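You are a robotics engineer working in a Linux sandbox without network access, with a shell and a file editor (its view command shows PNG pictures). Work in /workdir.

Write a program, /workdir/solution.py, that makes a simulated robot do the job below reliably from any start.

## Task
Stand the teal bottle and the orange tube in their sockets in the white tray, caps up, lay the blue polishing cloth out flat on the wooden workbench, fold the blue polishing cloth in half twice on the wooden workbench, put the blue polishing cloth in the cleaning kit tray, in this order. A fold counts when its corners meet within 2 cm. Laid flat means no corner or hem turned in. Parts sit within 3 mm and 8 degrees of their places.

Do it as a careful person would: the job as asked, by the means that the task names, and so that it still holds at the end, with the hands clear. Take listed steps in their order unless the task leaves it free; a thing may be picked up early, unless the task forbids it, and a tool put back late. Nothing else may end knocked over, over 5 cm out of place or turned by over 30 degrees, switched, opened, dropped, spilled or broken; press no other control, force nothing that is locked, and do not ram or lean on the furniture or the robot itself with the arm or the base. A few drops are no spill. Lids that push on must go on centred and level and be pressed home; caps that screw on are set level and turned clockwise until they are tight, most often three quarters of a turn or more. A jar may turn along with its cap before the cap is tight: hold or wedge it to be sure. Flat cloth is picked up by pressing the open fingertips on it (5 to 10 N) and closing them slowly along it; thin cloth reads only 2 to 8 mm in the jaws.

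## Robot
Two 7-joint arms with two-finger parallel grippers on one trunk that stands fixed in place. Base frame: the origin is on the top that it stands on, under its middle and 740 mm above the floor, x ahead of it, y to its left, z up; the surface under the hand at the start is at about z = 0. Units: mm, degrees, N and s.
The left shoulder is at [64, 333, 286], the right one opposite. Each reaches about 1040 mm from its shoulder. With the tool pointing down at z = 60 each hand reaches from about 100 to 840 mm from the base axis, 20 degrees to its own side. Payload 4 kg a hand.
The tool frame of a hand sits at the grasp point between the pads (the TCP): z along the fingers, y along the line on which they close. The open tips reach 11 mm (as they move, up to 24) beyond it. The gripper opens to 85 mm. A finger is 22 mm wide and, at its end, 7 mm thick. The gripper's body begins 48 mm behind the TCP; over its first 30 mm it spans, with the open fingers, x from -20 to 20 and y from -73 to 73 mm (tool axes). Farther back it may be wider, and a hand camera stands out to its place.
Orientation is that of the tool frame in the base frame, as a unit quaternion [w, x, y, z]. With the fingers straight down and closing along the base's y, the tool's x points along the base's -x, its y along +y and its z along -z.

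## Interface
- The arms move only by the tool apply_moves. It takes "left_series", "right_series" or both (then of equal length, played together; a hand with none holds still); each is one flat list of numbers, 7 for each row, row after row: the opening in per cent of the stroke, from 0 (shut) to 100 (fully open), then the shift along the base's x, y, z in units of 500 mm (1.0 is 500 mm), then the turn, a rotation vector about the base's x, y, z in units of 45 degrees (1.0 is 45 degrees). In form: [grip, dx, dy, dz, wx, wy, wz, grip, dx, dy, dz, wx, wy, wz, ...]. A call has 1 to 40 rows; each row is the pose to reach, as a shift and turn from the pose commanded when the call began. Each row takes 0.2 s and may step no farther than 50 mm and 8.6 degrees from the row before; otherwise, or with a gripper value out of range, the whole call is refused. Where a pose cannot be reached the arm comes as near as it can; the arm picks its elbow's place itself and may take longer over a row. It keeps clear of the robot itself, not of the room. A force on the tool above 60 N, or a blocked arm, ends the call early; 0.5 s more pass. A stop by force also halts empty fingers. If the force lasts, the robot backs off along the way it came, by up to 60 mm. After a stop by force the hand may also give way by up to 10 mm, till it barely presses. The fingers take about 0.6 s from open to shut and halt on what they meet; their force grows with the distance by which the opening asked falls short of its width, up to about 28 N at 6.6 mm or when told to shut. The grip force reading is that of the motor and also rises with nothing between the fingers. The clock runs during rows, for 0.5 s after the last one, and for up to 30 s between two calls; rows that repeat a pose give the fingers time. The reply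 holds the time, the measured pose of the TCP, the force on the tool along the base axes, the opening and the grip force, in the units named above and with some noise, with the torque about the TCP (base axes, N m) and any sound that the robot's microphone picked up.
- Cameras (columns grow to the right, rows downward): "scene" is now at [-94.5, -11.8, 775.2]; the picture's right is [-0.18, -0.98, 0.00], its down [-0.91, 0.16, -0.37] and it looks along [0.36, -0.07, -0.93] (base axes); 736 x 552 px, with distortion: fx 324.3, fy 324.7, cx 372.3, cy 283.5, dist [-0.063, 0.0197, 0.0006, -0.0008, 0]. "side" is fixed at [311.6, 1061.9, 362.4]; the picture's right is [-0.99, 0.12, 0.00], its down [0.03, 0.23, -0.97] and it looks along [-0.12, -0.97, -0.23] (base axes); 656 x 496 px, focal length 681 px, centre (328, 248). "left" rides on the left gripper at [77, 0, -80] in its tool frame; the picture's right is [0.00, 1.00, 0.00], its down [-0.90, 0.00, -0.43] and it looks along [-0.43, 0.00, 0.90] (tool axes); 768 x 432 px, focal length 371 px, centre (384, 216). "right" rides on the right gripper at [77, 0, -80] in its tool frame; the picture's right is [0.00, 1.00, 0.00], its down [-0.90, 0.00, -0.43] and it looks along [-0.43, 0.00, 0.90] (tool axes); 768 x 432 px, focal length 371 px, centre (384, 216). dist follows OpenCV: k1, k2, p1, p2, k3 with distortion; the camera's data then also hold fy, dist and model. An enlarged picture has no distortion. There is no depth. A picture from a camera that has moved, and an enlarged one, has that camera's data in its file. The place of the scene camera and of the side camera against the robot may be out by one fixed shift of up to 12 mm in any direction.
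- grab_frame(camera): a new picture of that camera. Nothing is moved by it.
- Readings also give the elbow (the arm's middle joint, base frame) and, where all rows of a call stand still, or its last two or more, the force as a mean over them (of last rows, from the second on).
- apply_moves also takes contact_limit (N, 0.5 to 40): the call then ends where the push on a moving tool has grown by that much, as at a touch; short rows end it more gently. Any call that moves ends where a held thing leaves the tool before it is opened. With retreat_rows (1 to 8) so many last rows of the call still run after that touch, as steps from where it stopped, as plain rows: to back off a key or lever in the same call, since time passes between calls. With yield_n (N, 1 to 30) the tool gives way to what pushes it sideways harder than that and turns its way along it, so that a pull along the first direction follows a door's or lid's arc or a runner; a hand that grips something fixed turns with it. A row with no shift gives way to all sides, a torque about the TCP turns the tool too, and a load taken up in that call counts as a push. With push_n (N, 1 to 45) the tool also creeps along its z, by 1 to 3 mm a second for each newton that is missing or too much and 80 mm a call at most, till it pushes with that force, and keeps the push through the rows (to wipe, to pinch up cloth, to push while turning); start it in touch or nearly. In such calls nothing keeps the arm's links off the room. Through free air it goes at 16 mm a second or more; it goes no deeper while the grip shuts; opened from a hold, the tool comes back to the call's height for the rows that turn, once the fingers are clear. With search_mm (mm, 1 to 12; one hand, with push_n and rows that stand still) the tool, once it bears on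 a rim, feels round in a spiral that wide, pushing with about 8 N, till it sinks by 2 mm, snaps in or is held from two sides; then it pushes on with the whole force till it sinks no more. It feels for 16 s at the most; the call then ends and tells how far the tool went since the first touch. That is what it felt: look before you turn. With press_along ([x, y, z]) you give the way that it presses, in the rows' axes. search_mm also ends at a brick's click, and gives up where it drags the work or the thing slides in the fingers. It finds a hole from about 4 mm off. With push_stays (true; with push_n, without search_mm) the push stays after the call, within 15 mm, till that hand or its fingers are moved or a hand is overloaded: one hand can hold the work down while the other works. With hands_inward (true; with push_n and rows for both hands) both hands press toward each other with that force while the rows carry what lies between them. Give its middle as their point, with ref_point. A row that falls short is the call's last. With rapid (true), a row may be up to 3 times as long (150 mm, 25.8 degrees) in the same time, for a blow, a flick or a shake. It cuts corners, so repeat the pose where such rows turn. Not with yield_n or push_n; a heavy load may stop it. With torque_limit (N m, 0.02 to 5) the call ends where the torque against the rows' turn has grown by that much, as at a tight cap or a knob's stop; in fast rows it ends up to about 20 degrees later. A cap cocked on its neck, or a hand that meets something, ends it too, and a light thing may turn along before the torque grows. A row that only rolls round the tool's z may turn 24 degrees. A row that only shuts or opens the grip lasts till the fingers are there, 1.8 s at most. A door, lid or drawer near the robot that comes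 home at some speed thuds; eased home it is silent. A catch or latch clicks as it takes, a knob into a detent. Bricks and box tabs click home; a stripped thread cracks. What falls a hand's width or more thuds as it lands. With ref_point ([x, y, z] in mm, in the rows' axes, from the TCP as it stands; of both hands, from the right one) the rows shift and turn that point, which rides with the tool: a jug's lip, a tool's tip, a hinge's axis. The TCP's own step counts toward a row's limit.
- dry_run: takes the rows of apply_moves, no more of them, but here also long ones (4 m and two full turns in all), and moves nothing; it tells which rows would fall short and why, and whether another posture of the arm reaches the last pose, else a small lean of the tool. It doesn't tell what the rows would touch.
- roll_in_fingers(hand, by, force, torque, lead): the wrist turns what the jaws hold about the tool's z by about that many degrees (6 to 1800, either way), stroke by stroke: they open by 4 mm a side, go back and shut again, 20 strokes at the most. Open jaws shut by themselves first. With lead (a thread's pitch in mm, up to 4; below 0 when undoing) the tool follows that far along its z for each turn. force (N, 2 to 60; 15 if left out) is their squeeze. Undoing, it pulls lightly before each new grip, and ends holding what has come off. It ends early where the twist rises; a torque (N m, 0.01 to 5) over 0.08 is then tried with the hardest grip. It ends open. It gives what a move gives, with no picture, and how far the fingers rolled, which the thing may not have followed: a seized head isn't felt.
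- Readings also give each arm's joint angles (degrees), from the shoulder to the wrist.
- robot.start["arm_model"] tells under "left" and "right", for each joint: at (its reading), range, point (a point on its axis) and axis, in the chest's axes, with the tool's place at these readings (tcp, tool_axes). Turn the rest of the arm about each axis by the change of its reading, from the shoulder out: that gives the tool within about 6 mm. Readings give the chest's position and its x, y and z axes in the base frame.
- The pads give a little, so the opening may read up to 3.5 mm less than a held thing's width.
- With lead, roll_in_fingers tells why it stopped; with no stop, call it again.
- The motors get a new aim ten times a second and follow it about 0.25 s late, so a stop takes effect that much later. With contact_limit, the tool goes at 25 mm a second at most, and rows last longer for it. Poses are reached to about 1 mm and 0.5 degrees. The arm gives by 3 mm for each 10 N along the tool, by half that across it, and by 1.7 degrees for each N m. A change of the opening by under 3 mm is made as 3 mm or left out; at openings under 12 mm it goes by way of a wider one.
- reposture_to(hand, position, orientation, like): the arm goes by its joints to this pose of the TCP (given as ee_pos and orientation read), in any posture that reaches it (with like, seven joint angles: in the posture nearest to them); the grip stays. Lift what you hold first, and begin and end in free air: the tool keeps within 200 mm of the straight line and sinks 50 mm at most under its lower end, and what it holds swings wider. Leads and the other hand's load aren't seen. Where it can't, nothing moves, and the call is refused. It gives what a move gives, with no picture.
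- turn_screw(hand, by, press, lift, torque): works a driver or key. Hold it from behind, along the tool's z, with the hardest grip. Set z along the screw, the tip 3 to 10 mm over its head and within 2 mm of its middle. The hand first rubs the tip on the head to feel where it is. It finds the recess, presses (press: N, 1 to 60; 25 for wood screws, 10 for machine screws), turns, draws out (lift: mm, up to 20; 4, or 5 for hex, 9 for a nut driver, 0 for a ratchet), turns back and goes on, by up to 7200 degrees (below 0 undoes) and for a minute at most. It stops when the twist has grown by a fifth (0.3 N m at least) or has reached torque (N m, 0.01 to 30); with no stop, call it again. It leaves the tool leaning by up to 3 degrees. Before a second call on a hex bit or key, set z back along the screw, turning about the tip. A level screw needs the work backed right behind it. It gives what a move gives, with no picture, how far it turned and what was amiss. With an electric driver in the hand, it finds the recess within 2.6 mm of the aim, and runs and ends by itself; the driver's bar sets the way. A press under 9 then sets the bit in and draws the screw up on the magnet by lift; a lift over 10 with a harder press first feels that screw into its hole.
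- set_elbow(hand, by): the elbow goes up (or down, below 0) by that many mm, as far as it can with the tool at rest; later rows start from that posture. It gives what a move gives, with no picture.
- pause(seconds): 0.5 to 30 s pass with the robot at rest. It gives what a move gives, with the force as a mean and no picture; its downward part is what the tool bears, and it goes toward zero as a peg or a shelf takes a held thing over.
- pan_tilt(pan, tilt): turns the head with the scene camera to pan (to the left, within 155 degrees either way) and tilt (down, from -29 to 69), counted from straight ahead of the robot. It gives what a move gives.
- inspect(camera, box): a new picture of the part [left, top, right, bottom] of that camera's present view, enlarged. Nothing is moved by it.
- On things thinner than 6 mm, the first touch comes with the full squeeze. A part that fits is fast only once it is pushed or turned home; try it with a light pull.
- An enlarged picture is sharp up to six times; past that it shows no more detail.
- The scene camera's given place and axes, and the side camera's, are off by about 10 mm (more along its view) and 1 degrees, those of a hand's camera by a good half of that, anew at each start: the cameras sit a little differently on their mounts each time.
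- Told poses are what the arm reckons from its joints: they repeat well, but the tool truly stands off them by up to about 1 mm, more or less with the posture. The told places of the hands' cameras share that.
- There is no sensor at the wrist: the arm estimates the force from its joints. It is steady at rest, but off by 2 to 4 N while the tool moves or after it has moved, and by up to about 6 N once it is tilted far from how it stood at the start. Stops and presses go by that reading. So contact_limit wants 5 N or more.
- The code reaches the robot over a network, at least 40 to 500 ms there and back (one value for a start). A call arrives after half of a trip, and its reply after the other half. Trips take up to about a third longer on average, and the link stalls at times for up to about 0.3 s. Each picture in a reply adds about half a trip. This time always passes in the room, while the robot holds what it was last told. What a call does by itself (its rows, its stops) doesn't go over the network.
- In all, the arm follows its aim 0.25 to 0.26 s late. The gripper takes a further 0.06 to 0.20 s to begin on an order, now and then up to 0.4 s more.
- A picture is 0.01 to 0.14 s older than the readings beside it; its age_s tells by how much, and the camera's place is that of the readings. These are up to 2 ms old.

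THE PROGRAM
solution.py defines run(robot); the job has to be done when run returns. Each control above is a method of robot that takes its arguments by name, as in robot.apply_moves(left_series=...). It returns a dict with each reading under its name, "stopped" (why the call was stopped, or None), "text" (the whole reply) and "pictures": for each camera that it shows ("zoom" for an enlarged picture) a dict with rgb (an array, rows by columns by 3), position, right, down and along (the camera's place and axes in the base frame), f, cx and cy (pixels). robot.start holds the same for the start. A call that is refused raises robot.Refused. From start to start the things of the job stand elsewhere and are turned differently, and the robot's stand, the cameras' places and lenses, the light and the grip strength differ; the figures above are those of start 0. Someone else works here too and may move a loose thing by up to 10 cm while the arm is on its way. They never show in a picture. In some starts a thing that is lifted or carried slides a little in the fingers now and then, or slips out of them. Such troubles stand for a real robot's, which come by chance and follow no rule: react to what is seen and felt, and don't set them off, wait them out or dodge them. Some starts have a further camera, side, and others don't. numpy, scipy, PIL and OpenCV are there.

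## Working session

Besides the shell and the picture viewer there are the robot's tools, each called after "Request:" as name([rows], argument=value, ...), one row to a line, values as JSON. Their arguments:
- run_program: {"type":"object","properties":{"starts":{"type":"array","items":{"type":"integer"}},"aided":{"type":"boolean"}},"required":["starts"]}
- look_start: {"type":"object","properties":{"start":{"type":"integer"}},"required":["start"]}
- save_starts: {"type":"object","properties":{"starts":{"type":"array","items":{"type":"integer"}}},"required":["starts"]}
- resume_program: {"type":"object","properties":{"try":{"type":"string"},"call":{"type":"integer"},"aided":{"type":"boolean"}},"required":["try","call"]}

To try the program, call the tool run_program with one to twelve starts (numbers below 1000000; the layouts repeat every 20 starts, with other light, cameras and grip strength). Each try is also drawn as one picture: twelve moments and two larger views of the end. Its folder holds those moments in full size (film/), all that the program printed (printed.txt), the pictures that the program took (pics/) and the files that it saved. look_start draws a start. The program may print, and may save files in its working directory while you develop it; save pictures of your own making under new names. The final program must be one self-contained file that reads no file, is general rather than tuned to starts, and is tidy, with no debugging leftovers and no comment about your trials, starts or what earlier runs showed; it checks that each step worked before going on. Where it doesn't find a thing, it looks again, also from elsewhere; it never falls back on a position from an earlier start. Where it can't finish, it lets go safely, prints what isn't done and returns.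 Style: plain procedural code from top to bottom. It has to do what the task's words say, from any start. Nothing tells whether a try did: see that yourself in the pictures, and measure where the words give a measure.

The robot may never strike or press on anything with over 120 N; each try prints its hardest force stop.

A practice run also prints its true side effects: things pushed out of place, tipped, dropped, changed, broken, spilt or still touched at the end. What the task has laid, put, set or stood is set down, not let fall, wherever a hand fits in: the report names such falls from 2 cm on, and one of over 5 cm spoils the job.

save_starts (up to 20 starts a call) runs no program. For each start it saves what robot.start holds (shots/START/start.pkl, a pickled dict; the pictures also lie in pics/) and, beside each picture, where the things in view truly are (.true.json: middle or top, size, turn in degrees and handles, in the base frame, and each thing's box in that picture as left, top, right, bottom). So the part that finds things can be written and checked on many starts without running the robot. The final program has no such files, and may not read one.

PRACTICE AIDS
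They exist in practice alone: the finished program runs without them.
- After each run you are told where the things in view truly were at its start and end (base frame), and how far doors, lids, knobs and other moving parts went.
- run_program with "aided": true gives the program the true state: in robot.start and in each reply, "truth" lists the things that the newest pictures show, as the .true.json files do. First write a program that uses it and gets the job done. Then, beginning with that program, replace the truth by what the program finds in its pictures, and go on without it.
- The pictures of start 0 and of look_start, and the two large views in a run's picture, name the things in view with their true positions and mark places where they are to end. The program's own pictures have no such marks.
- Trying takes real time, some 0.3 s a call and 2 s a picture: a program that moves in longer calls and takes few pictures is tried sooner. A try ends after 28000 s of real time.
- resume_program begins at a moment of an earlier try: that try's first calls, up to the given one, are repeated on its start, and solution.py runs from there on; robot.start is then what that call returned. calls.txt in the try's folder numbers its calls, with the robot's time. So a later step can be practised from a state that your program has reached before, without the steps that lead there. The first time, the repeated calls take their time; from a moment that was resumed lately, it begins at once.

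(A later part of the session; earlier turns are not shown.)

Request:
run_program(starts=[41,42,45,46,57,48,49,50,51,52,56,58], aided=true)

```text
start 41: the program ran to its end; ended at 171 s after 83 calls; force stops 0; side effects: none; picture: runs/043_start41/film.png
truly, at the start (base frame, mm): teal mist bottle middle [442.0, -202.0, 16.0], turned -94.0 degrees; orange swab tube middle [330.0, -205.0, 9.0], turned 0.0 degrees; blue polishing cloth middle [364.0, 90.0, 16.0], its own corners [[296.0, 162.0, 13.0], [351.0, 89.0, 1.0], [385.0, -76.0, 1.0], [431.0, 176.0, 1.0]], 36% lying open; wooden workbench top [339.0, -135.0, 0.0], turned 90.0 degrees; cleaning kit tray top [340.0, -353.0, 4.0], turned 90.0 degrees; cleaning kit tray middle [340.0, -385.0, 15.0], turned -90.0 degrees
truly, at the end (base frame, mm): teal mist bottle middle [435.0, -232.0, 16.0], turned -107.0 degrees; orange swab tube middle [324.0, -205.0, 9.0], turned 0.0 degrees; blue polishing cloth middle [341.0, -408.0, 10.0], its own corners [[419.0, -420.0, 22.0], [416.0, -411.0, 7.0], [406.0, -401.0, 5.0], [383.0, -443.0, 38.0]], 21% lying open; wooden workbench top [339.0, -135.0, 0.0], turned 90.0 degrees; cleaning kit tray top [340.0, -357.0, 4.0], turned 90.0 degrees; cleaning kit tray middle [340.0, -388.0, 15.0], turned -90.0 degrees; purple t-shirt middle [469.0, -717.0, 44.0], its own corners (two of the hem, then the upper outer ends) [[562.0, -709.0, 4.0], [458.0, -736.0, 2.0], [549.0, -589.0, 12.0], [537.0, -777.0, 1.0]], the middle of its top edge [358.0, -686.0, 4.0], 12% lying open
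V {}
shape [285. 289. 290. 291.] 10 wall 742
flat 292 199 3 283 -94 6 564 -108 11 568 174 1 sides 277 293 281 282 open 0.97 top 12.0
pinched far-near L -3 (125 128) R -3 (124 127)
shape [297. 148. 290. 147.] 7 wall 742
half L -2 -9 1 R -1 -7 8 at 481 181 474 -112
held [3.0, 5.3]
shape [153. 150. 148. 146.] 4 wall 742
quarters x 5 0 2 1 y 6 0 -7 5 z 14 1 2 12 = 13 / 17 t118
held [11.0, 11.8]
Tpinched x 8 0 0 -1 y 22 0 -6 11 z 15 1 2 15 = 29 / 31 t138
Thang x -4 0 -8 -41 y -63 0 13 -52 z 98 9 8 57 = 76 / 117 t146
Tlaid x 3 0 -7 -41 y 20 0 12 -15 z 20 6 6 28 = 56 / 56 t150
Tspread x 3 0 -9 -35 y 3 0 11 -31 z 20 9 5 33 = 50 / 56 t154
reach 108
False
in tray x 3 0 -10 -33 y -9 0 10 -32 z 22 7 5 38 = 47 / 58 t170

start 42: the program ran to its end; ended at 200 s after 85 calls; force stops 0; side effects: none; picture: runs/043_start42/film.png
truly, at the start (base frame, mm): teal mist bottle middle [444.0, -187.0, 16.0], turned -95.0 degrees; orange swab tube middle [330.0, -205.0, 9.0], turned 0.0 degrees; blue polishing cloth middle [364.0, 90.0, 16.0], its own corners [[296.0, 162.0, 13.0], [351.0, 89.0, 1.0], [385.0, -77.0, 1.0], [431.0, 175.0, 1.0]], 36% lying open; wooden workbench top [339.0, -135.0, 0.0], turned 90.0 degrees; cleaning kit tray top [340.0, -354.0, 4.0], turned 90.0 degrees
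truly, at the end (base frame, mm): teal mist bottle middle [435.0, -231.0, 16.0], turned 77.0 degrees; orange swab tube middle [330.0, -205.0, 9.0], turned 0.0 degrees; blue polishing cloth middle [333.0, -344.0, 8.0], its own corners [[403.0, -410.0, 15.0], [386.0, -423.0, 5.0], [397.0, -408.0, 5.0], [399.0, -409.0, 13.0]], 26% lying open; wooden workbench top [339.0, -135.0, 0.0], turned 90.0 degrees; cleaning kit tray top [340.0, -354.0, 4.0], turned 90.0 degrees; cleaning kit tray middle [340.0, -385.0, 15.0], turned -90.0 degrees; purple t-shirt middle [468.0, -718.0, 44.0], its own corners (two of the hem, then the upper outer ends) [[562.0, -710.0, 4.0], [458.0, -737.0, 2.0], [549.0, -589.0, 12.0], [537.0, -777.0, 1.0]], the middle of its top edge [358.0, -686.0, 4.0], 12% lying open
V {}
shape [284. 287. 289. 292.] 16 wall 742
flat 297 204 1 282 -90 1 563 -107 11 570 176 1 sides 274 294 282 283 open 0.97 top 15.0
pinched far-near L -5 (123 128) R -7 (121 129)
shape [295. 144. 292. 146.] 7 wall 742
half L 0 -10 1 R -4 -7 6 at 477 188 478 -105
held [3.2, 2.7]
shape [148. 146. 149. 154.] 11 wall 742
quarters x 6 0 -1 7 y -9 0 -8 -7 z 13 1 1 11 = 10 / 16 t150
held [4.1, 10.5]
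Tpinched x 3 0 -1 -2 y 1 0 -7 -3 z 13 1 2 15 = 8 / 14 t165
Thang x 28 0 14 14 y -7 0 -2 -7 z 92 50 69 77 = 28 / 50 t174
Tlaid x 26 0 14 13 y 36 0 18 24 z 15 6 6 16 = 44 / 45 t179
Tspread x 21 0 13 13 y 19 0 17 19 z 15 5 5 15 = 28 / 30 t184
reach 88
shape [144. 144. 147. 152.] 13 wall 742
True
in tray x 17 0 11 13 y 13 0 15 14 z 15 5 5 13 = 21 / 23 t199

start 45: the program ran to its end; ended at 175 s after 85 calls; force stops 0; side effects: none; picture: runs/043_start45/film.png
truly, at the start (base frame, mm): teal mist bottle middle [422.0, -195.0, 16.0], turned -93.0 degrees; orange swab tube middle [330.0, -205.0, 9.0], turned 0.0 degrees; blue polishing cloth middle [364.0, 90.0, 16.0], its own corners [[296.0, 162.0, 13.0], [351.0, 89.0, 1.0], [385.0, -76.0, 1.0], [431.0, 176.0, 1.0]], 36% lying open; wooden workbench top [339.0, -135.0, 0.0], turned 90.0 degrees; cleaning kit tray top [340.0, -353.0, 4.0], turned 90.0 degrees; cleaning kit tray middle [340.0, -385.0, 15.0], turned -90.0 degrees
truly, at the end (base frame, mm): teal mist bottle middle [419.0, -227.0, 16.0], turned 81.0 degrees; orange swab tube middle [330.0, -205.0, 9.0], turned 0.0 degrees; blue polishing cloth middle [339.0, -343.0, 10.0], its own corners [[406.0, -407.0, 20.0], [385.0, -400.0, 5.0], [395.0, -416.0, 5.0], [401.0, -408.0, 11.0]], 23% lying open; wooden workbench top [339.0, -135.0, 0.0], turned 90.0 degrees; cleaning kit tray top [340.0, -353.0, 4.0], turned 90.0 degrees; cleaning kit tray middle [340.0, -385.0, 15.0], turned -90.0 degrees; purple t-shirt middle [469.0, -717.0, 44.0], its own corners (two of the hem, then the upper outer ends) [[562.0, -709.0, 4.0], [458.0, -736.0, 2.0], [549.0, -589.0, 12.0], [537.0, -777.0, 1.0]], the middle of its top edge [358.0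, -686.0, 4.0], 12% lying open
V {}
shape [288. 287. 289. 293.] 12 wall 744
flat 306 211 1 283 -83 5 566 -110 1 577 174 1 sides 274 295 284 284 open 0.97 top 14.0
pinched far-near L -3 (123 126) R -4 (123 128)
shape [299. 144. 293. 147.] 8 wall 744
half L -6 -11 1 R -4 -8 0 at 477 188 479 -105
held [2.8, 4.4]
shape [153. 147. 148. 149.] 8 wall 744
quarters x 2 0 -3 1 y 1 0 -8 1 z 15 1 1 7 = 10 / 17 t130
held [4.8, 10.4]
Tpinched x 5 0 -5 1 y 10 0 -9 5 z 20 1 1 9 = 21 / 28 t146
Thang x 17 0 -3 3 y -28 0 -15 -22 z 95 68 70 83 = 32 / 42 t154
Tlaid x 30 0 10 16 y 10 0 -15 -5 z 20 5 5 14 = 32 / 35 t158
Tspread x 22 0 10 16 y -6 0 -16 -8 z 19 5 5 11 = 22 / 26 t162
reach 85
shape [142. 145. 118. 154.] 9 wall 744
True
in tray x 21 0 10 16 y -7 0 -16 -8 z 20 5 5 11 = 22 / 26 t175

start 46: the program ran to its end; ended at 198 s after 85 calls; force stops 0; side effects: none; picture: runs/043_start46/film.png
truly, at the start (base frame, mm): teal mist bottle middle [459.0, -197.0, 16.0], turned -87.0 degrees; orange swab tube middle [330.0, -205.0, 9.0], turned 0.0 degrees; blue polishing cloth middle [364.0, 90.0, 16.0], its own corners [[296.0, 162.0, 13.0], [351.0, 89.0, 1.0], [385.0, -76.0, 1.0], [431.0, 176.0, 1.0]], 36% lying open; wooden workbench top [339.0, -135.0, 0.0], turned 90.0 degrees; cleaning kit tray top [340.0, -353.0, 4.0], turned 90.0 degrees; cleaning kit tray middle [340.0, -385.0, 15.0], turned -90.0 degrees
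truly, at the end (base frame, mm): teal mist bottle middle [456.0, -232.0, 16.0], turned -97.0 degrees; orange swab tube middle [330.0, -205.0, 9.0], turned 0.0 degrees; blue polishing cloth middle [328.0, -342.0, 10.0], its own corners [[396.0, -399.0, 18.0], [371.0, -404.0, 5.0], [384.0, -421.0, 5.0], [389.0, -402.0, 10.0]], 24% lying open; wooden workbench top [339.0, -135.0, 0.0], turned 90.0 degrees; cleaning kit tray top [340.0, -353.0, 4.0], turned 90.0 degrees; cleaning kit tray middle [340.0, -385.0, 15.0], turned -90.0 degrees; purple t-shirt middle [469.0, -717.0, 44.0], its own corners (two of the hem, then the upper outer ends) [[562.0, -709.0, 4.0], [458.0, -736.0, 2.0], [549.0, -589.0, 12.0], [537.0, -777.0, 1.0]], the middle of its top edge [358.0, -686.0, 4.0], 12% lying open
V {}
shape [287. 289. 288. 289.] 10 wall 746
flat 292 192 2 286 -101 6 569 -109 1 574 170 1 sides 283 293 283 279 open 0.97 top 12.0
pinched far-near L -6 (122 128) R -1 (125 127)
shape [298. 144. 292. 146.] 8 wall 746
half L -5 -10 1 R -1 -6 3 at 478 188 478 -104
held [2.9, 4.3]
shape [156. 149. 143. 144.] 5 wall 746
quarters x -5 0 -1 -6 y -4 0 -10 -6 z 12 1 1 5 = 10 / 13 t145
held [4.8, 10.8]
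Tpinched x -4 0 -1 -10 y 10 0 -10 -6 z 15 1 1 8 = 20 / 24 t163
Thang x 37 0 6 19 y -8 0 -9 -11 z 97 54 57 82 = 37 / 57 t173
Tlaid x 38 0 12 21 y 23 0 -16 7 z 14 5 5 12 = 46 / 47 t177
Tspread x 27 0 14 20 y 8 0 -17 4 z 17 5 5 9 = 28 / 30 t182
reach 94
shape [141. 149. 128. 147.] 9 wall 746
True
in tray x 25 0 13 18 y 5 0 -17 2 z 18 5 5 10 = 25 / 28 t197

start 57: the program ran to its end; ended at 195 s after 92 calls; force stops 0; side effects: none; picture: runs/043_start57/film.png
truly, at the start (base frame, mm): teal mist bottle middle [364.0, -238.0, 16.0], turned -89.0 degrees; orange swab tube middle [280.0, -255.0, 9.0], turned 0.0 degrees; blue polishing cloth middle [314.0, 40.0, 16.0], its own corners [[246.0, 112.0, 13.0], [301.0, 39.0, 1.0], [335.0, -127.0, 1.0], [381.0, 125.0, 1.0]], 36% lying open; wooden workbench top [289.0, -185.0, 0.0], turned 90.0 degrees; cleaning kit tray top [290.0, -404.0, 4.0], turned 90.0 degrees; cleaning kit tray middle [290.0, -435.0, 15.0], turned -90.0 degrees
truly, at the end (base frame, mm): teal mist bottle middle [364.0, -238.0, 16.0], turned -89.0 degrees; orange swab tube middle [280.0, -255.0, 9.0], turned 0.0 degrees; blue polishing cloth middle [290.0, -390.0, 8.0], its own corners [[357.0, -459.0, 17.0], [350.0, -462.0, 5.0], [352.0, -461.0, 5.0], [350.0, -462.0, 11.0]], 25% lying open; wooden workbench top [289.0, -185.0, 0.0], turned 90.0 degrees; cleaning kit tray top [290.0, -404.0, 4.0], turned 90.0 degrees; cleaning kit tray middle [290.0, -435.0, 15.0], turned -90.0 degrees; purple t-shirt middle [418.0, -768.0, 44.0], its own corners (two of the hem, then the upper outer ends) [[512.0, -760.0, 4.0], [408.0, -787.0, 2.0], [499.0, -639.0, 12.0], [487.0, -827.0, 1.0]], the middle of its top edge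 [308.0, -736.0, 4.0], 12% lying open
V {'end': 64}
shape [287. 287. 289. 292.] 11 wall 694
flat 305 196 1 283 -95 7 565 -125 2 575 160 1 sides 272 292 284 285 open 0.97 top 14.0
pinched far-near L -3 (123 126) R -4 (124 128)
shape [297. 145. 288. 147.] 8 wall 694
half L -6 -9 1 R -3 -10 0 at 479 173 477 -118
held [6.3, 10.5]
chewed [2.7, 10.5]
chewed [2.7, 10.7]
chewed [2.7, 10.5]
shape [152. 146. 145. 148.] 7 wall 694
quarters x 5 0 -1 -2 y -3 0 -10 -8 z 13 1 1 8 = 10 / 15 t147
held [8.8, 6.7]
Tpinched x 4 0 -1 -4 y 13 0 -8 -6 z 18 1 1 10 = 21 / 27 t164
Thang x 8 0 -1 -7 y -19 0 -9 -17 z 101 78 80 84 = 20 / 30 t172
Tlaid x 9 0 2 -3 y 16 0 0 1 z 17 5 5 13 = 19 / 21 t176
Tspread x 12 0 2 -1 y 15 0 1 1 z 15 5 5 13 = 19 / 21 t180
reach 84
shape [144. 143. 139. 147.] 5 wall 694
True
in tray x 7 0 2 0 y 3 0 1 0 z 17 5 5 11 = 7 / 14 t194

start 48: the program ran to its end; ended at 177 s after 84 calls; force stops 0; side effects: none; picture: runs/043_start48/film.png
truly, at the start (base frame, mm): teal mist bottle middle [463.0, -199.0, 16.0], turned -87.0 degrees; orange swab tube middle [330.0, -205.0, 9.0], turned 0.0 degrees; blue polishing cloth middle [364.0, 90.0, 16.0], its own corners [[296.0, 162.0, 13.0], [351.0, 89.0, 1.0], [385.0, -76.0, 1.0], [431.0, 176.0, 1.0]], 36% lying open; wooden workbench top [339.0, -135.0, 0.0], turned 90.0 degrees; cleaning kit tray top [340.0, -353.0, 4.0], turned 90.0 degrees; cleaning kit tray middle [340.0, -385.0, 15.0], turned -90.0 degrees
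truly, at the end (base frame, mm): teal mist bottle middle [464.0, -234.0, 16.0], turned -91.0 degrees; orange swab tube middle [330.0, -205.0, 9.0], turned 0.0 degrees; blue polishing cloth middle [341.0, -348.0, 8.0], its own corners [[412.0, -412.0, 16.0], [371.0, -397.0, 5.0], [418.0, -404.0, 5.0], [409.0, -408.0, 12.0]], 26% lying open; wooden workbench top [339.0, -135.0, 0.0], turned 90.0 degrees; cleaning kit tray top [340.0, -353.0, 4.0], turned 90.0 degrees; cleaning kit tray middle [340.0, -385.0, 15.0], turned -90.0 degrees; purple t-shirt middle [469.0, -717.0, 44.0], its own corners (two of the hem, then the upper outer ends) [[562.0, -709.0, 4.0], [458.0, -736.0, 2.0], [549.0, -589.0, 12.0], [537.0, -777.0, 1.0]], the middle of its top edge [358.0, -686.0, 4.0], 12% lying open
V {'w': 44, 'rim': 14, 'spread': 70, 'back': 130, 'lt': 15}
shape [286. 292. 290. 290.] 12 wall 746
flat 291 198 1 283 -95 6 562 -110 11 569 175 1 sides 279 293 279 285 open 0.97 top 13.0
pinched far-near L -4 (124 128) R -5 (122 128)
shape [299. 146. 289. 147.] 8 wall 746
half L -4 -9 0 R -4 -9 8 at 480 187 478 -105
held [6.9, 8.2]
chewed [3.6, 3.3]
shape [151. 147. 151. 147.] 6 wall 746
quarters x 0 0 -1 -5 y -7 0 -9 -8 z 12 1 4 11 = 9 / 13 t136
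held [4.3, 6.3]
Tpinched x -1 0 -1 -11 y 5 0 -7 -4 z 11 1 5 12 = 13 / 16 t149
Thang x 47 0 41 34 y -31 0 -17 -27 z 62 14 41 47 = 56 / 73 t156
Tlaid x 49 0 49 39 y 1 0 -10 -8 z 15 5 5 15 = 50 / 50 t160
Tspread x 39 0 47 37 y -17 0 -9 -12 z 16 5 5 12 = 47 / 47 t164
reach 78
shape [134. 148. 150. 152.] 6 wall 746
True
in tray x 41 0 47 38 y -15 0 -7 -11 z 16 5 5 12 = 47 / 47 t176

start 49: the program ran to its end; ended at 186 s after 82 calls; force stops 0; side effects: none; picture: runs/043_start49/film.png
truly, at the start (base frame, mm): teal mist bottle middle [476.0, -201.0, 16.0], turned -79.0 degrees; orange swab tube middle [330.0, -205.0, 9.0], turned 0.0 degrees; blue polishing cloth middle [364.0, 90.0, 16.0], its own corners [[296.0, 162.0, 13.0], [351.0, 89.0, 1.0], [385.0, -76.0, 1.0], [431.0, 176.0, 1.0]], 36% lying open; wooden workbench top [339.0, -135.0, 0.0], turned 90.0 degrees; cleaning kit tray top [340.0, -353.0, 4.0], turned 90.0 degrees; cleaning kit tray middle [340.0, -385.0, 15.0], turned -90.0 degrees
truly, at the end (base frame, mm): teal mist bottle middle [479.0, -230.0, 16.0], turned -90.0 degrees; orange swab tube middle [330.0, -205.0, 9.0], turned 0.0 degrees; blue polishing cloth middle [335.0, -362.0, 10.0], its own corners [[412.0, -413.0, 22.0], [344.0, -371.0, 5.0], [411.0, -414.0, 5.0], [408.0, -418.0, 9.0]], 23% lying open; wooden workbench top [339.0, -135.0, 0.0], turned 90.0 degrees; cleaning kit tray top [340.0, -353.0, 4.0], turned 90.0 degrees; cleaning kit tray middle [340.0, -385.0, 15.0], turned -90.0 degrees; purple t-shirt middle [469.0, -717.0, 44.0], its own corners (two of the hem, then the upper outer ends) [[562.0, -709.0, 4.0], [458.0, -736.0, 2.0], [549.0, -589.0, 12.0], [537.0, -777.0, 1.0]], the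 middle of its top edge [358.0, -686.0, 4.0], 12% lying open
V {'w': 44, 'rim': 14, 'spread': 70, 'back': 130, 'lt': 15}
shape [286. 286. 288. 292.] 11 wall 744
flat 306 212 1 283 -82 5 564 -108 11 576 175 1 sides 273 295 282 283 open 0.97 top 14.0
pinched far-near L -3 (124 127) R -6 (122 129)
shape [299. 144. 289. 147.] 8 wall 744
half L -3 -12 1 R -4 -8 7 at 476 189 479 -106
held [2.8, 3.2]
shape [153. 148. 148. 146.] 5 wall 744
quarters x -2 0 -2 -4 y -5 0 -8 -10 z 14 1 4 4 = 10 / 14 t137
held [4.0, 7.6]
Tpinched x -6 0 -3 -10 y 1 0 -7 -7 z 14 1 5 5 = 12 / 14 t155
Thang x 52 0 47 38 y -52 0 -41 -45 z 66 5 40 46 = 73 / 95 t161
Tlaid x 63 0 63 53 y -28 0 -43 -44 z 19 5 5 13 = 76 / 76 t165
Tspread x 68 0 66 62 y -33 0 -43 -46 z 20 5 5 10 = 78 / 78 t170
reach 86
shape [111. 156. 155. 139.] 8 wall 744
True
in tray x 68 0 67 64 y -42 0 -43 -47 z 22 5 5 9 = 79 / 81 t185

start 50: the program ran to its end; ended at 188 s after 84 calls; force stops 0; side effects: none; picture: runs/043_start50/film.png
truly, at the start (base frame, mm): teal mist bottle middle [461.0, -196.0, 16.0], turned -100.0 degrees; orange swab tube middle [330.0, -205.0, 9.0], turned 0.0 degrees; blue polishing cloth middle [364.0, 90.0, 16.0], its own corners [[296.0, 162.0, 13.0], [351.0, 89.0, 1.0], [385.0, -76.0, 1.0], [431.0, 176.0, 1.0]], 36% lying open; wooden workbench top [339.0, -135.0, 0.0], turned 90.0 degrees; cleaning kit tray top [340.0, -353.0, 4.0], turned 90.0 degrees; cleaning kit tray middle [340.0, -385.0, 15.0], turned -90.0 degrees
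truly, at the end (base frame, mm): teal mist bottle middle [455.0, -235.0, 16.0], turned 80.0 degrees; orange swab tube middle [330.0, -205.0, 9.0], turned 0.0 degrees; blue polishing cloth middle [341.0, -354.0, 7.0], its own corners [[402.0, -423.0, 18.0], [412.0, -416.0, 5.0], [411.0, -420.0, 5.0], [403.0, -420.0, 14.0]], 26% lying open; wooden workbench top [339.0, -135.0, 0.0], turned 90.0 degrees; cleaning kit tray top [340.0, -353.0, 4.0], turned 90.0 degrees; cleaning kit tray middle [340.0, -385.0, 15.0], turned -90.0 degrees; purple t-shirt middle [469.0, -717.0, 44.0], its own corners (two of the hem, then the upper outer ends) [[562.0, -709.0, 4.0], [458.0, -736.0, 2.0], [549.0, -589.0, 12.0], [537.0, -777.0, 1.0]], the middle of its top edge [358.0, -686.0, 4.0], 12% lying open
V {'w': 44, 'rim': 14, 'spread': 70, 'back': 130, 'lt': 15}
shape [285. 288. 288. 292.] 17 wall 744
flat 297 204 1 282 -89 1 565 -108 9 570 175 2 sides 275 293 284 283 open 0.96 top 15.0
pinched far-near L -3 (124 127) R -5 (124 129)
shape [296. 144. 292. 146.] 6 wall 744
half L -2 -9 1 R -3 -8 4 at 477 188 478 -104
held [6.8, 6.0]
chewed [3.6, 4.0]
shape [149. 147. 148. 148.] 7 wall 744
quarters x -10 0 0 -7 y -14 0 -8 -14 z 10 1 2 11 = 17 / 19 t141
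held [4.0, 6.8]
Tpinched x -10 0 -2 -8 y -7 0 -7 -6 z 12 1 3 12 = 12 / 16 t159
Thang x -10 0 2 -9 y -32 0 -10 -30 z 65 59 58 64 = 33 / 34 t166
Tlaid x -14 0 -1 -11 y -5 0 -4 -3 z 16 5 5 16 = 14 / 18 t170
Tspread x -12 0 -2 -11 y -6 0 -4 -4 z 18 5 5 14 = 13 / 18 t174
reach 77
shape [145. 142. 146. 151.] 6 wall 744
True
in tray x -10 0 -1 -9 y -7 0 -4 -4 z 18 5 5 14 = 12 / 17 t188

start 51: the program ran to its end; ended at 187 s after 84 calls; force stops 0; side effects: none; picture: runs/043_start51/film.png
truly, at the start (base frame, mm): teal mist bottle middle [469.0, -191.0, 16.0], turned -111.0 degrees; orange swab tube middle [330.0, -205.0, 9.0], turned 0.0 degrees; blue polishing cloth middle [364.0, 90.0, 16.0], its own corners [[296.0, 162.0, 13.0], [351.0, 89.0, 1.0], [385.0, -76.0, 1.0], [431.0, 176.0, 1.0]], 36% lying open; wooden workbench top [339.0, -135.0, 0.0], turned 90.0 degrees; cleaning kit tray top [340.0, -353.0, 4.0], turned 90.0 degrees; cleaning kit tray middle [340.0, -385.0, 15.0], turned -90.0 degrees
truly, at the end (base frame, mm): teal mist bottle middle [461.0, -237.0, 16.0], turned 77.0 degrees; orange swab tube middle [317.0, -205.0, 9.0], turned -4.0 degrees; blue polishing cloth middle [336.0, -410.0, 13.0], its own corners [[426.0, -415.0, 24.0], [403.0, -378.0, 5.0], [380.0, -371.0, 5.0], [388.0, -459.0, 8.0]], 21% lying open; wooden workbench top [339.0, -135.0, 0.0], turned 90.0 degrees; cleaning kit tray top [341.0, -360.0, 4.0], turned 90.0 degrees; cleaning kit tray middle [342.0, -391.0, 15.0], turned -90.0 degrees; purple t-shirt middle [469.0, -717.0, 44.0], its own corners (two of the hem, then the upper outer ends) [[562.0, -709.0, 4.0], [458.0, -736.0, 2.0], [549.0, -589.0, 12.0], [537.0, -777.0, 1.0]],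 the middle of its top edge [358.0, -686.0, 4.0], 12% lying open
V {'w': 44, 'rim': 14, 'spread': 70, 'back': 130, 'lt': 15}
shape [284. 287. 287. 291.] 10 wall 742
flat 296 203 2 283 -90 5 566 -108 1 571 177 2 sides 276 293 284 285 open 0.97 top 15.0
pinched far-near L -4 (124 128) R -6 (123 129)
shape [294. 145. 288. 147.] 8 wall 742
half L -1 -9 1 R -4 -7 0 at 479 191 478 -103
held [4.0, 7.2]
chewed [3.6, 3.6]
shape [148. 146. 149. 150.] 4 wall 742
quarters x -8 0 0 -3 y -13 0 -5 -13 z 13 1 1 12 = 15 / 19 t147
held [10.3, 1.9]
Tpinched x 1 0 -2 -5 y 10 0 -6 -7 z 15 1 1 14 = 18 / 21 t159
Thang x 9 0 -18 -58 y -82 0 14 -74 z 67 5 7 10 = 99 / 116 t167
Tlaid x 11 0 -20 -47 y -30 0 12 -82 z 28 5 5 19 = 97 / 98 t170
Tspread x 22 0 -23 -18 y -35 0 6 -97 z 31 5 5 13 = 103 / 103 t174
reach 127
False
in tray x 23 0 -23 -15 y -37 0 7 -81 z 24 5 5 8 = 88 / 88 t187

start 52: the program ran to its end; ended at 172 s after 80 calls; force stops 0; side effects: none; picture: runs/043_start52/film.png
truly, at the start (base frame, mm): teal mist bottle middle [436.0, -203.0, 16.0], turned -101.0 degrees; orange swab tube middle [330.0, -205.0, 9.0], turned 0.0 degrees; blue polishing cloth middle [364.0, 90.0, 16.0], its own corners [[296.0, 162.0, 13.0], [351.0, 89.0, 1.0], [385.0, -76.0, 1.0], [431.0, 176.0, 1.0]], 36% lying open; wooden workbench top [339.0, -135.0, 0.0], turned 90.0 degrees; cleaning kit tray top [340.0, -353.0, 4.0], turned 90.0 degrees; cleaning kit tray middle [340.0, -385.0, 15.0], turned -90.0 degrees
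truly, at the end (base frame, mm): teal mist bottle middle [430.0, -230.0, 16.0], turned 77.0 degrees; orange swab tube middle [330.0, -205.0, 9.0], turned 0.0 degrees; blue polishing cloth middle [341.0, -341.0, 8.0], its own corners [[415.0, -390.0, 15.0], [410.0, -404.0, 5.0], [411.0, -408.0, 5.0], [408.0, -408.0, 14.0]], 26% lying open; wooden workbench top [339.0, -135.0, 0.0], turned 90.0 degrees; cleaning kit tray top [340.0, -353.0, 4.0], turned 90.0 degrees; cleaning kit tray middle [340.0, -385.0, 15.0], turned -90.0 degrees; purple t-shirt middle [469.0, -717.0, 44.0], its own corners (two of the hem, then the upper outer ends) [[562.0, -709.0, 4.0], [458.0, -736.0, 2.0], [549.0, -589.0, 12.0], [537.0, -777.0, 1.0]], the middle of its top edge [358.0, -686.0, 4.0], 12% lying open
V {'w': 70, 'rim': 4, 'spread': 44, 'in2': 8, 'end': 66, 'back': 135}
shape [285. 287. 288. 293.] 8 wall 746
flat 295 203 1 283 -90 5 568 -107 1 570 178 1 sides 276 293 286 285 open 0.96 top 15.0
pinched far-near L -6 (123 130) R -2 (126 128)
shape [300. 145. 288. 148.] 8 wall 746
half L -1 -12 1 R -2 -8 0 at 475 192 476 -103
held [2.4, 10.8]
chewed [2.4, 10.3]
chewed [2.4, 10.3]
chewed [2.4, 10.3]
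shape [147. 147. 151. 146.] 3 wall 746
quarters x -1 0 0 -1 y -2 0 -8 -8 z 10 1 1 8 = 8 / 10 t143
held [7.3, 10.3]
Tpinched x -1 0 0 -2 y 1 0 -8 -8 z 10 1 1 9 = 9 / 12 t156
Thang x 10 0 4 1 y -32 0 -17 -27 z 81 60 57 60 = 33 / 39 t164
Tlaid x 6 0 0 -2 y 14 0 -5 -4 z 15 5 5 14 = 19 / 22 t167
TROUBLE stopped in row 1 (left hand): the held thing left the tool; the commanded pose is now the measured one

start 56: the program ran to its end; ended at 183 s after 85 calls; force stops 0; side effects: none; picture: runs/043_start56/film.png
truly, at the start (base frame, mm): teal mist bottle middle [467.0, -196.0, 16.0], turned -96.0 degrees; orange swab tube middle [330.0, -205.0, 9.0], turned 0.0 degrees; blue polishing cloth middle [364.0, 90.0, 16.0], its own corners [[296.0, 162.0, 13.0], [351.0, 89.0, 1.0], [385.0, -77.0, 1.0], [431.0, 175.0, 1.0]], 36% lying open; wooden workbench top [339.0, -135.0, 0.0], turned 90.0 degrees; cleaning kit tray top [340.0, -354.0, 4.0], turned 90.0 degrees
truly, at the end (base frame, mm): teal mist bottle middle [468.0, -234.0, 16.0], turned -92.0 degrees; orange swab tube middle [330.0, -205.0, 9.0], turned 0.0 degrees; blue polishing cloth middle [342.0, -348.0, 8.0], its own corners [[418.0, -400.0, 19.0], [409.0, -414.0, 5.0], [415.0, -412.0, 5.0], [408.0, -414.0, 13.0]], 26% lying open; wooden workbench top [339.0, -135.0, 0.0], turned 90.0 degrees; cleaning kit tray top [340.0, -356.0, 4.0], turned 90.0 degrees; cleaning kit tray middle [340.0, -387.0, 15.0], turned -90.0 degrees; purple t-shirt middle [468.0, -718.0, 44.0], its own corners (two of the hem, then the upper outer ends) [[562.0, -710.0, 4.0], [458.0, -737.0, 2.0], [549.0, -589.0, 12.0], [537.0, -777.0, 1.0]], the middle of its top edge [358.0, -686.0, 4.0], 12%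 lying open
V {'w': 70, 'rim': 4, 'spread': 44, 'in2': 8, 'end': 66, 'back': 135}
shape [290. 288. 288. 290.] 11 wall 742
flat 306 202 1 288 -90 7 573 -112 1 577 170 2 sides 273 293 286 282 open 0.97 top 14.0
pinched far-near L 0 (127 126) R 1 (129 127)
shape [303. 144. 291. 149.] 9 wall 742
half L -3 -12 1 R 0 -7 0 at 472 190 479 -104
held [2.8, 2.4]
shape [157. 148. 146. 147.] 5 wall 742
quarters x 1 0 0 -4 y 1 0 -8 -7 z 14 1 1 7 = 9 / 15 t133
held [4.1, 10.4]
Tpinched x 2 0 0 -3 y 5 0 -8 -6 z 18 1 1 10 = 13 / 21 t149
Thang x 10 0 7 -2 y -30 0 -12 -22 z 86 55 59 63 = 31 / 44 t159
Tlaid x 8 0 6 -2 y 18 0 1 1 z 20 5 5 15 = 19 / 24 t163
Tspread x 6 0 6 -2 y 16 0 2 0 z 19 5 5 14 = 17 / 22 t168
reach 84
shape [150. 145. 140. 149.] 6 wall 742
True
in tray x 9 0 6 -1 y 14 0 2 0 z 19 5 5 13 = 17 / 21 t182

start 58: the program ran to its end; ended at 191 s after 85 calls; force stops 0; side effects: none; picture: runs/043_start58/film.png
truly, at the start (base frame, mm): teal mist bottle middle [413.0, -189.0, 16.0], turned -103.0 degrees; orange swab tube middle [330.0, -205.0, 9.0], turned 0.0 degrees; blue polishing cloth middle [364.0, 90.0, 16.0], its own corners [[296.0, 162.0, 13.0], [351.0, 89.0, 1.0], [385.0, -76.0, 1.0], [431.0, 176.0, 1.0]], 36% lying open; wooden workbench top [339.0, -135.0, 0.0], turned 90.0 degrees; cleaning kit tray top [340.0, -353.0, 4.0], turned 90.0 degrees; cleaning kit tray middle [340.0, -385.0, 15.0], turned -90.0 degrees
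truly, at the end (base frame, mm): teal mist bottle middle [404.0, -223.0, 16.0], turned 73.0 degrees; orange swab tube middle [330.0, -205.0, 9.0], turned 0.0 degrees; blue polishing cloth middle [344.0, -354.0, 10.0], its own corners [[424.0, -402.0, 18.0], [409.0, -416.0, 5.0], [411.0, -418.0, 5.0], [410.0, -417.0, 16.0]], 25% lying open; wooden workbench top [339.0, -135.0, 0.0], turned 90.0 degrees; cleaning kit tray top [340.0, -353.0, 4.0], turned 90.0 degrees; cleaning kit tray middle [340.0, -385.0, 15.0], turned -90.0 degrees; purple t-shirt middle [469.0, -717.0, 44.0], its own corners (two of the hem, then the upper outer ends) [[562.0, -709.0, 4.0], [458.0, -736.0, 2.0], [549.0, -589.0, 12.0], [537.0, -777.0, 1.0]], the middle of its top edge [358.0, -686.0, 4.0], 12% lying open
V {'w': 70, 'rim': 4, 'spread': 44, 'in2': 8, 'end': 66, 'back': 135}
shape [288. 287. 286. 292.] 11 wall 742
flat 306 211 5 286 -81 6 569 -108 1 580 176 2 sides 276 293 284 284 open 0.97 top 14.0
pinched far-near L -2 (124 127) R -3 (124 128)
shape [297. 143. 292. 147.] 7 wall 744
half L -6 -10 1 R -3 -9 0 at 479 188 478 -105
held [4.1, 3.0]
shape [153. 149. 148. 146.] 6 wall 744
quarters x 1 0 -2 -7 y -7 0 -9 -10 z 13 1 1 11 = 12 / 15 t146
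held [4.1, 6.3]
Tpinched x 2 0 -2 -7 y 4 0 -8 -5 z 14 1 1 11 = 12 / 18 t160
Thang x 6 0 5 -4 y -40 0 -22 -37 z 77 61 59 64 = 40 / 43 t170
Tlaid x 4 0 1 -6 y 13 0 -1 2 z 18 5 5 17 = 14 / 19 t174
Tspread x 6 0 1 -5 y 11 0 -2 2 z 18 5 5 16 = 14 / 19 t178
reach 85
shape [143. 143. 141. 159.] 16 wall 744
True
in tray x 15 0 2 1 y 14 0 -2 -1 z 18 5 5 16 = 20 / 24 t190
```

```bash
cd /workdir; ls; ls src t; cat mk.sh; wc -l src/*; cat t/r7.py
```

```text
kin.py
last.sh
mk.sh
mont.py
pics
runs
shots
solution.py
src
src_036
src_038
src_040
src_041
src_042
src_old
start0
t
v
src:
a_base.py
b_sight.py
c_parts.py
d_cloth.py
dbg.py
e_job.py

t:
b10.py
b11.py
b12.py
b13.py
b14.py
b15.py
b16.py
b17.py
b9.py
c1.py
c2.py
c3.py
c4.py
c5.py
c6.py
chain.py
col.py
common.py
f1tab.py
f2tab.py
fake.py
fake2.py
fake3.py
fake4.py
fake5.py
fake6.py
fake7.py
fake8.py
flare.py
h13.py
h14.py
h8.py
k1.py
k1a.py
k1b.py
k1c.py
k1d.py
k1e.py
k2.py
lib.py
nipv.py
one.py
ov.py
ov2.py
p1.py
p2.py
par.py
plan.py
plan0.py
r1.py
r2.py
r3.py
r4.py
r5.py
r6.py
r7.py
r9.py
s1.py
s10.py
s11.py
s12.py
s13.py
s14.py
s15.py
s16.py
s17.py
s2.py
s3.py
s4.py
s5.py
s6.py
s7.py
s8.py
s9.py
side.py
sim.py
v1.py
v2.py
v3.py
v4.py
v5.py
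#!/bin/bash
cd /workdir; cat src/[a-z]_*.py src/dbg.py "$1" > solution.py; python3 -c "import ast;ast.parse(open('solution.py').read())"
  416 src/a_base.py
  237 src/b_sight.py
  236 src/c_parts.py
  352 src/d_cloth.py
   78 src/dbg.py
   42 src/e_job.py
 1361 total

V = dict(twist={'left': -28, 'right': 6}, slant=48, dwell=3, tilt=-25, side=22, short=-3, outw=0, depth=40, rounds=3, skip=('opened', 'half held', 'nipped', 'laid', 'pinned', 'released'), cap=290,
         w1=37, i1=15, pin=1, pinat=68, w=78, rim=15, lt=20, back=120, end=58, push=11, spread=85, push2=7, in2=3)
B = ('right', 'left')


def spread2d():
    C = state['true']; return np.linalg.norm((C[:, None] - C[None])[..., :2], axis=-1).max()


def run(robot):
    begin(robot)
    mode = PLAN[which()]
    print('V', mode)
    try:
        lower_elbows()
        if mode == 'parts':
            V['cap'] = 330
            quick_survey()
            for colour in ('orange', 'teal'):
                stand_part(colour)
                print('stood', colour, state['now']['time'])
            return
        V.update(mode)
        quick_survey()
        place = np.array([380.0, work_middle()])
        for name, action in (('flat', spread), ('half', fold_once), ('quarters', fold_again)):
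            outline = overview(place) if name == 'flat' else outline
            place = action(outline)
            outline = overview(place)
            shape_of(outline)
            dbg_report(name, False)
        if spread2d() > 75: return
        put_away(outline)
        print(lies_in_tray())
        dbg_report('in tray')
    except (Trouble, Cap) as e:
        print('TROUBLE', e)
```

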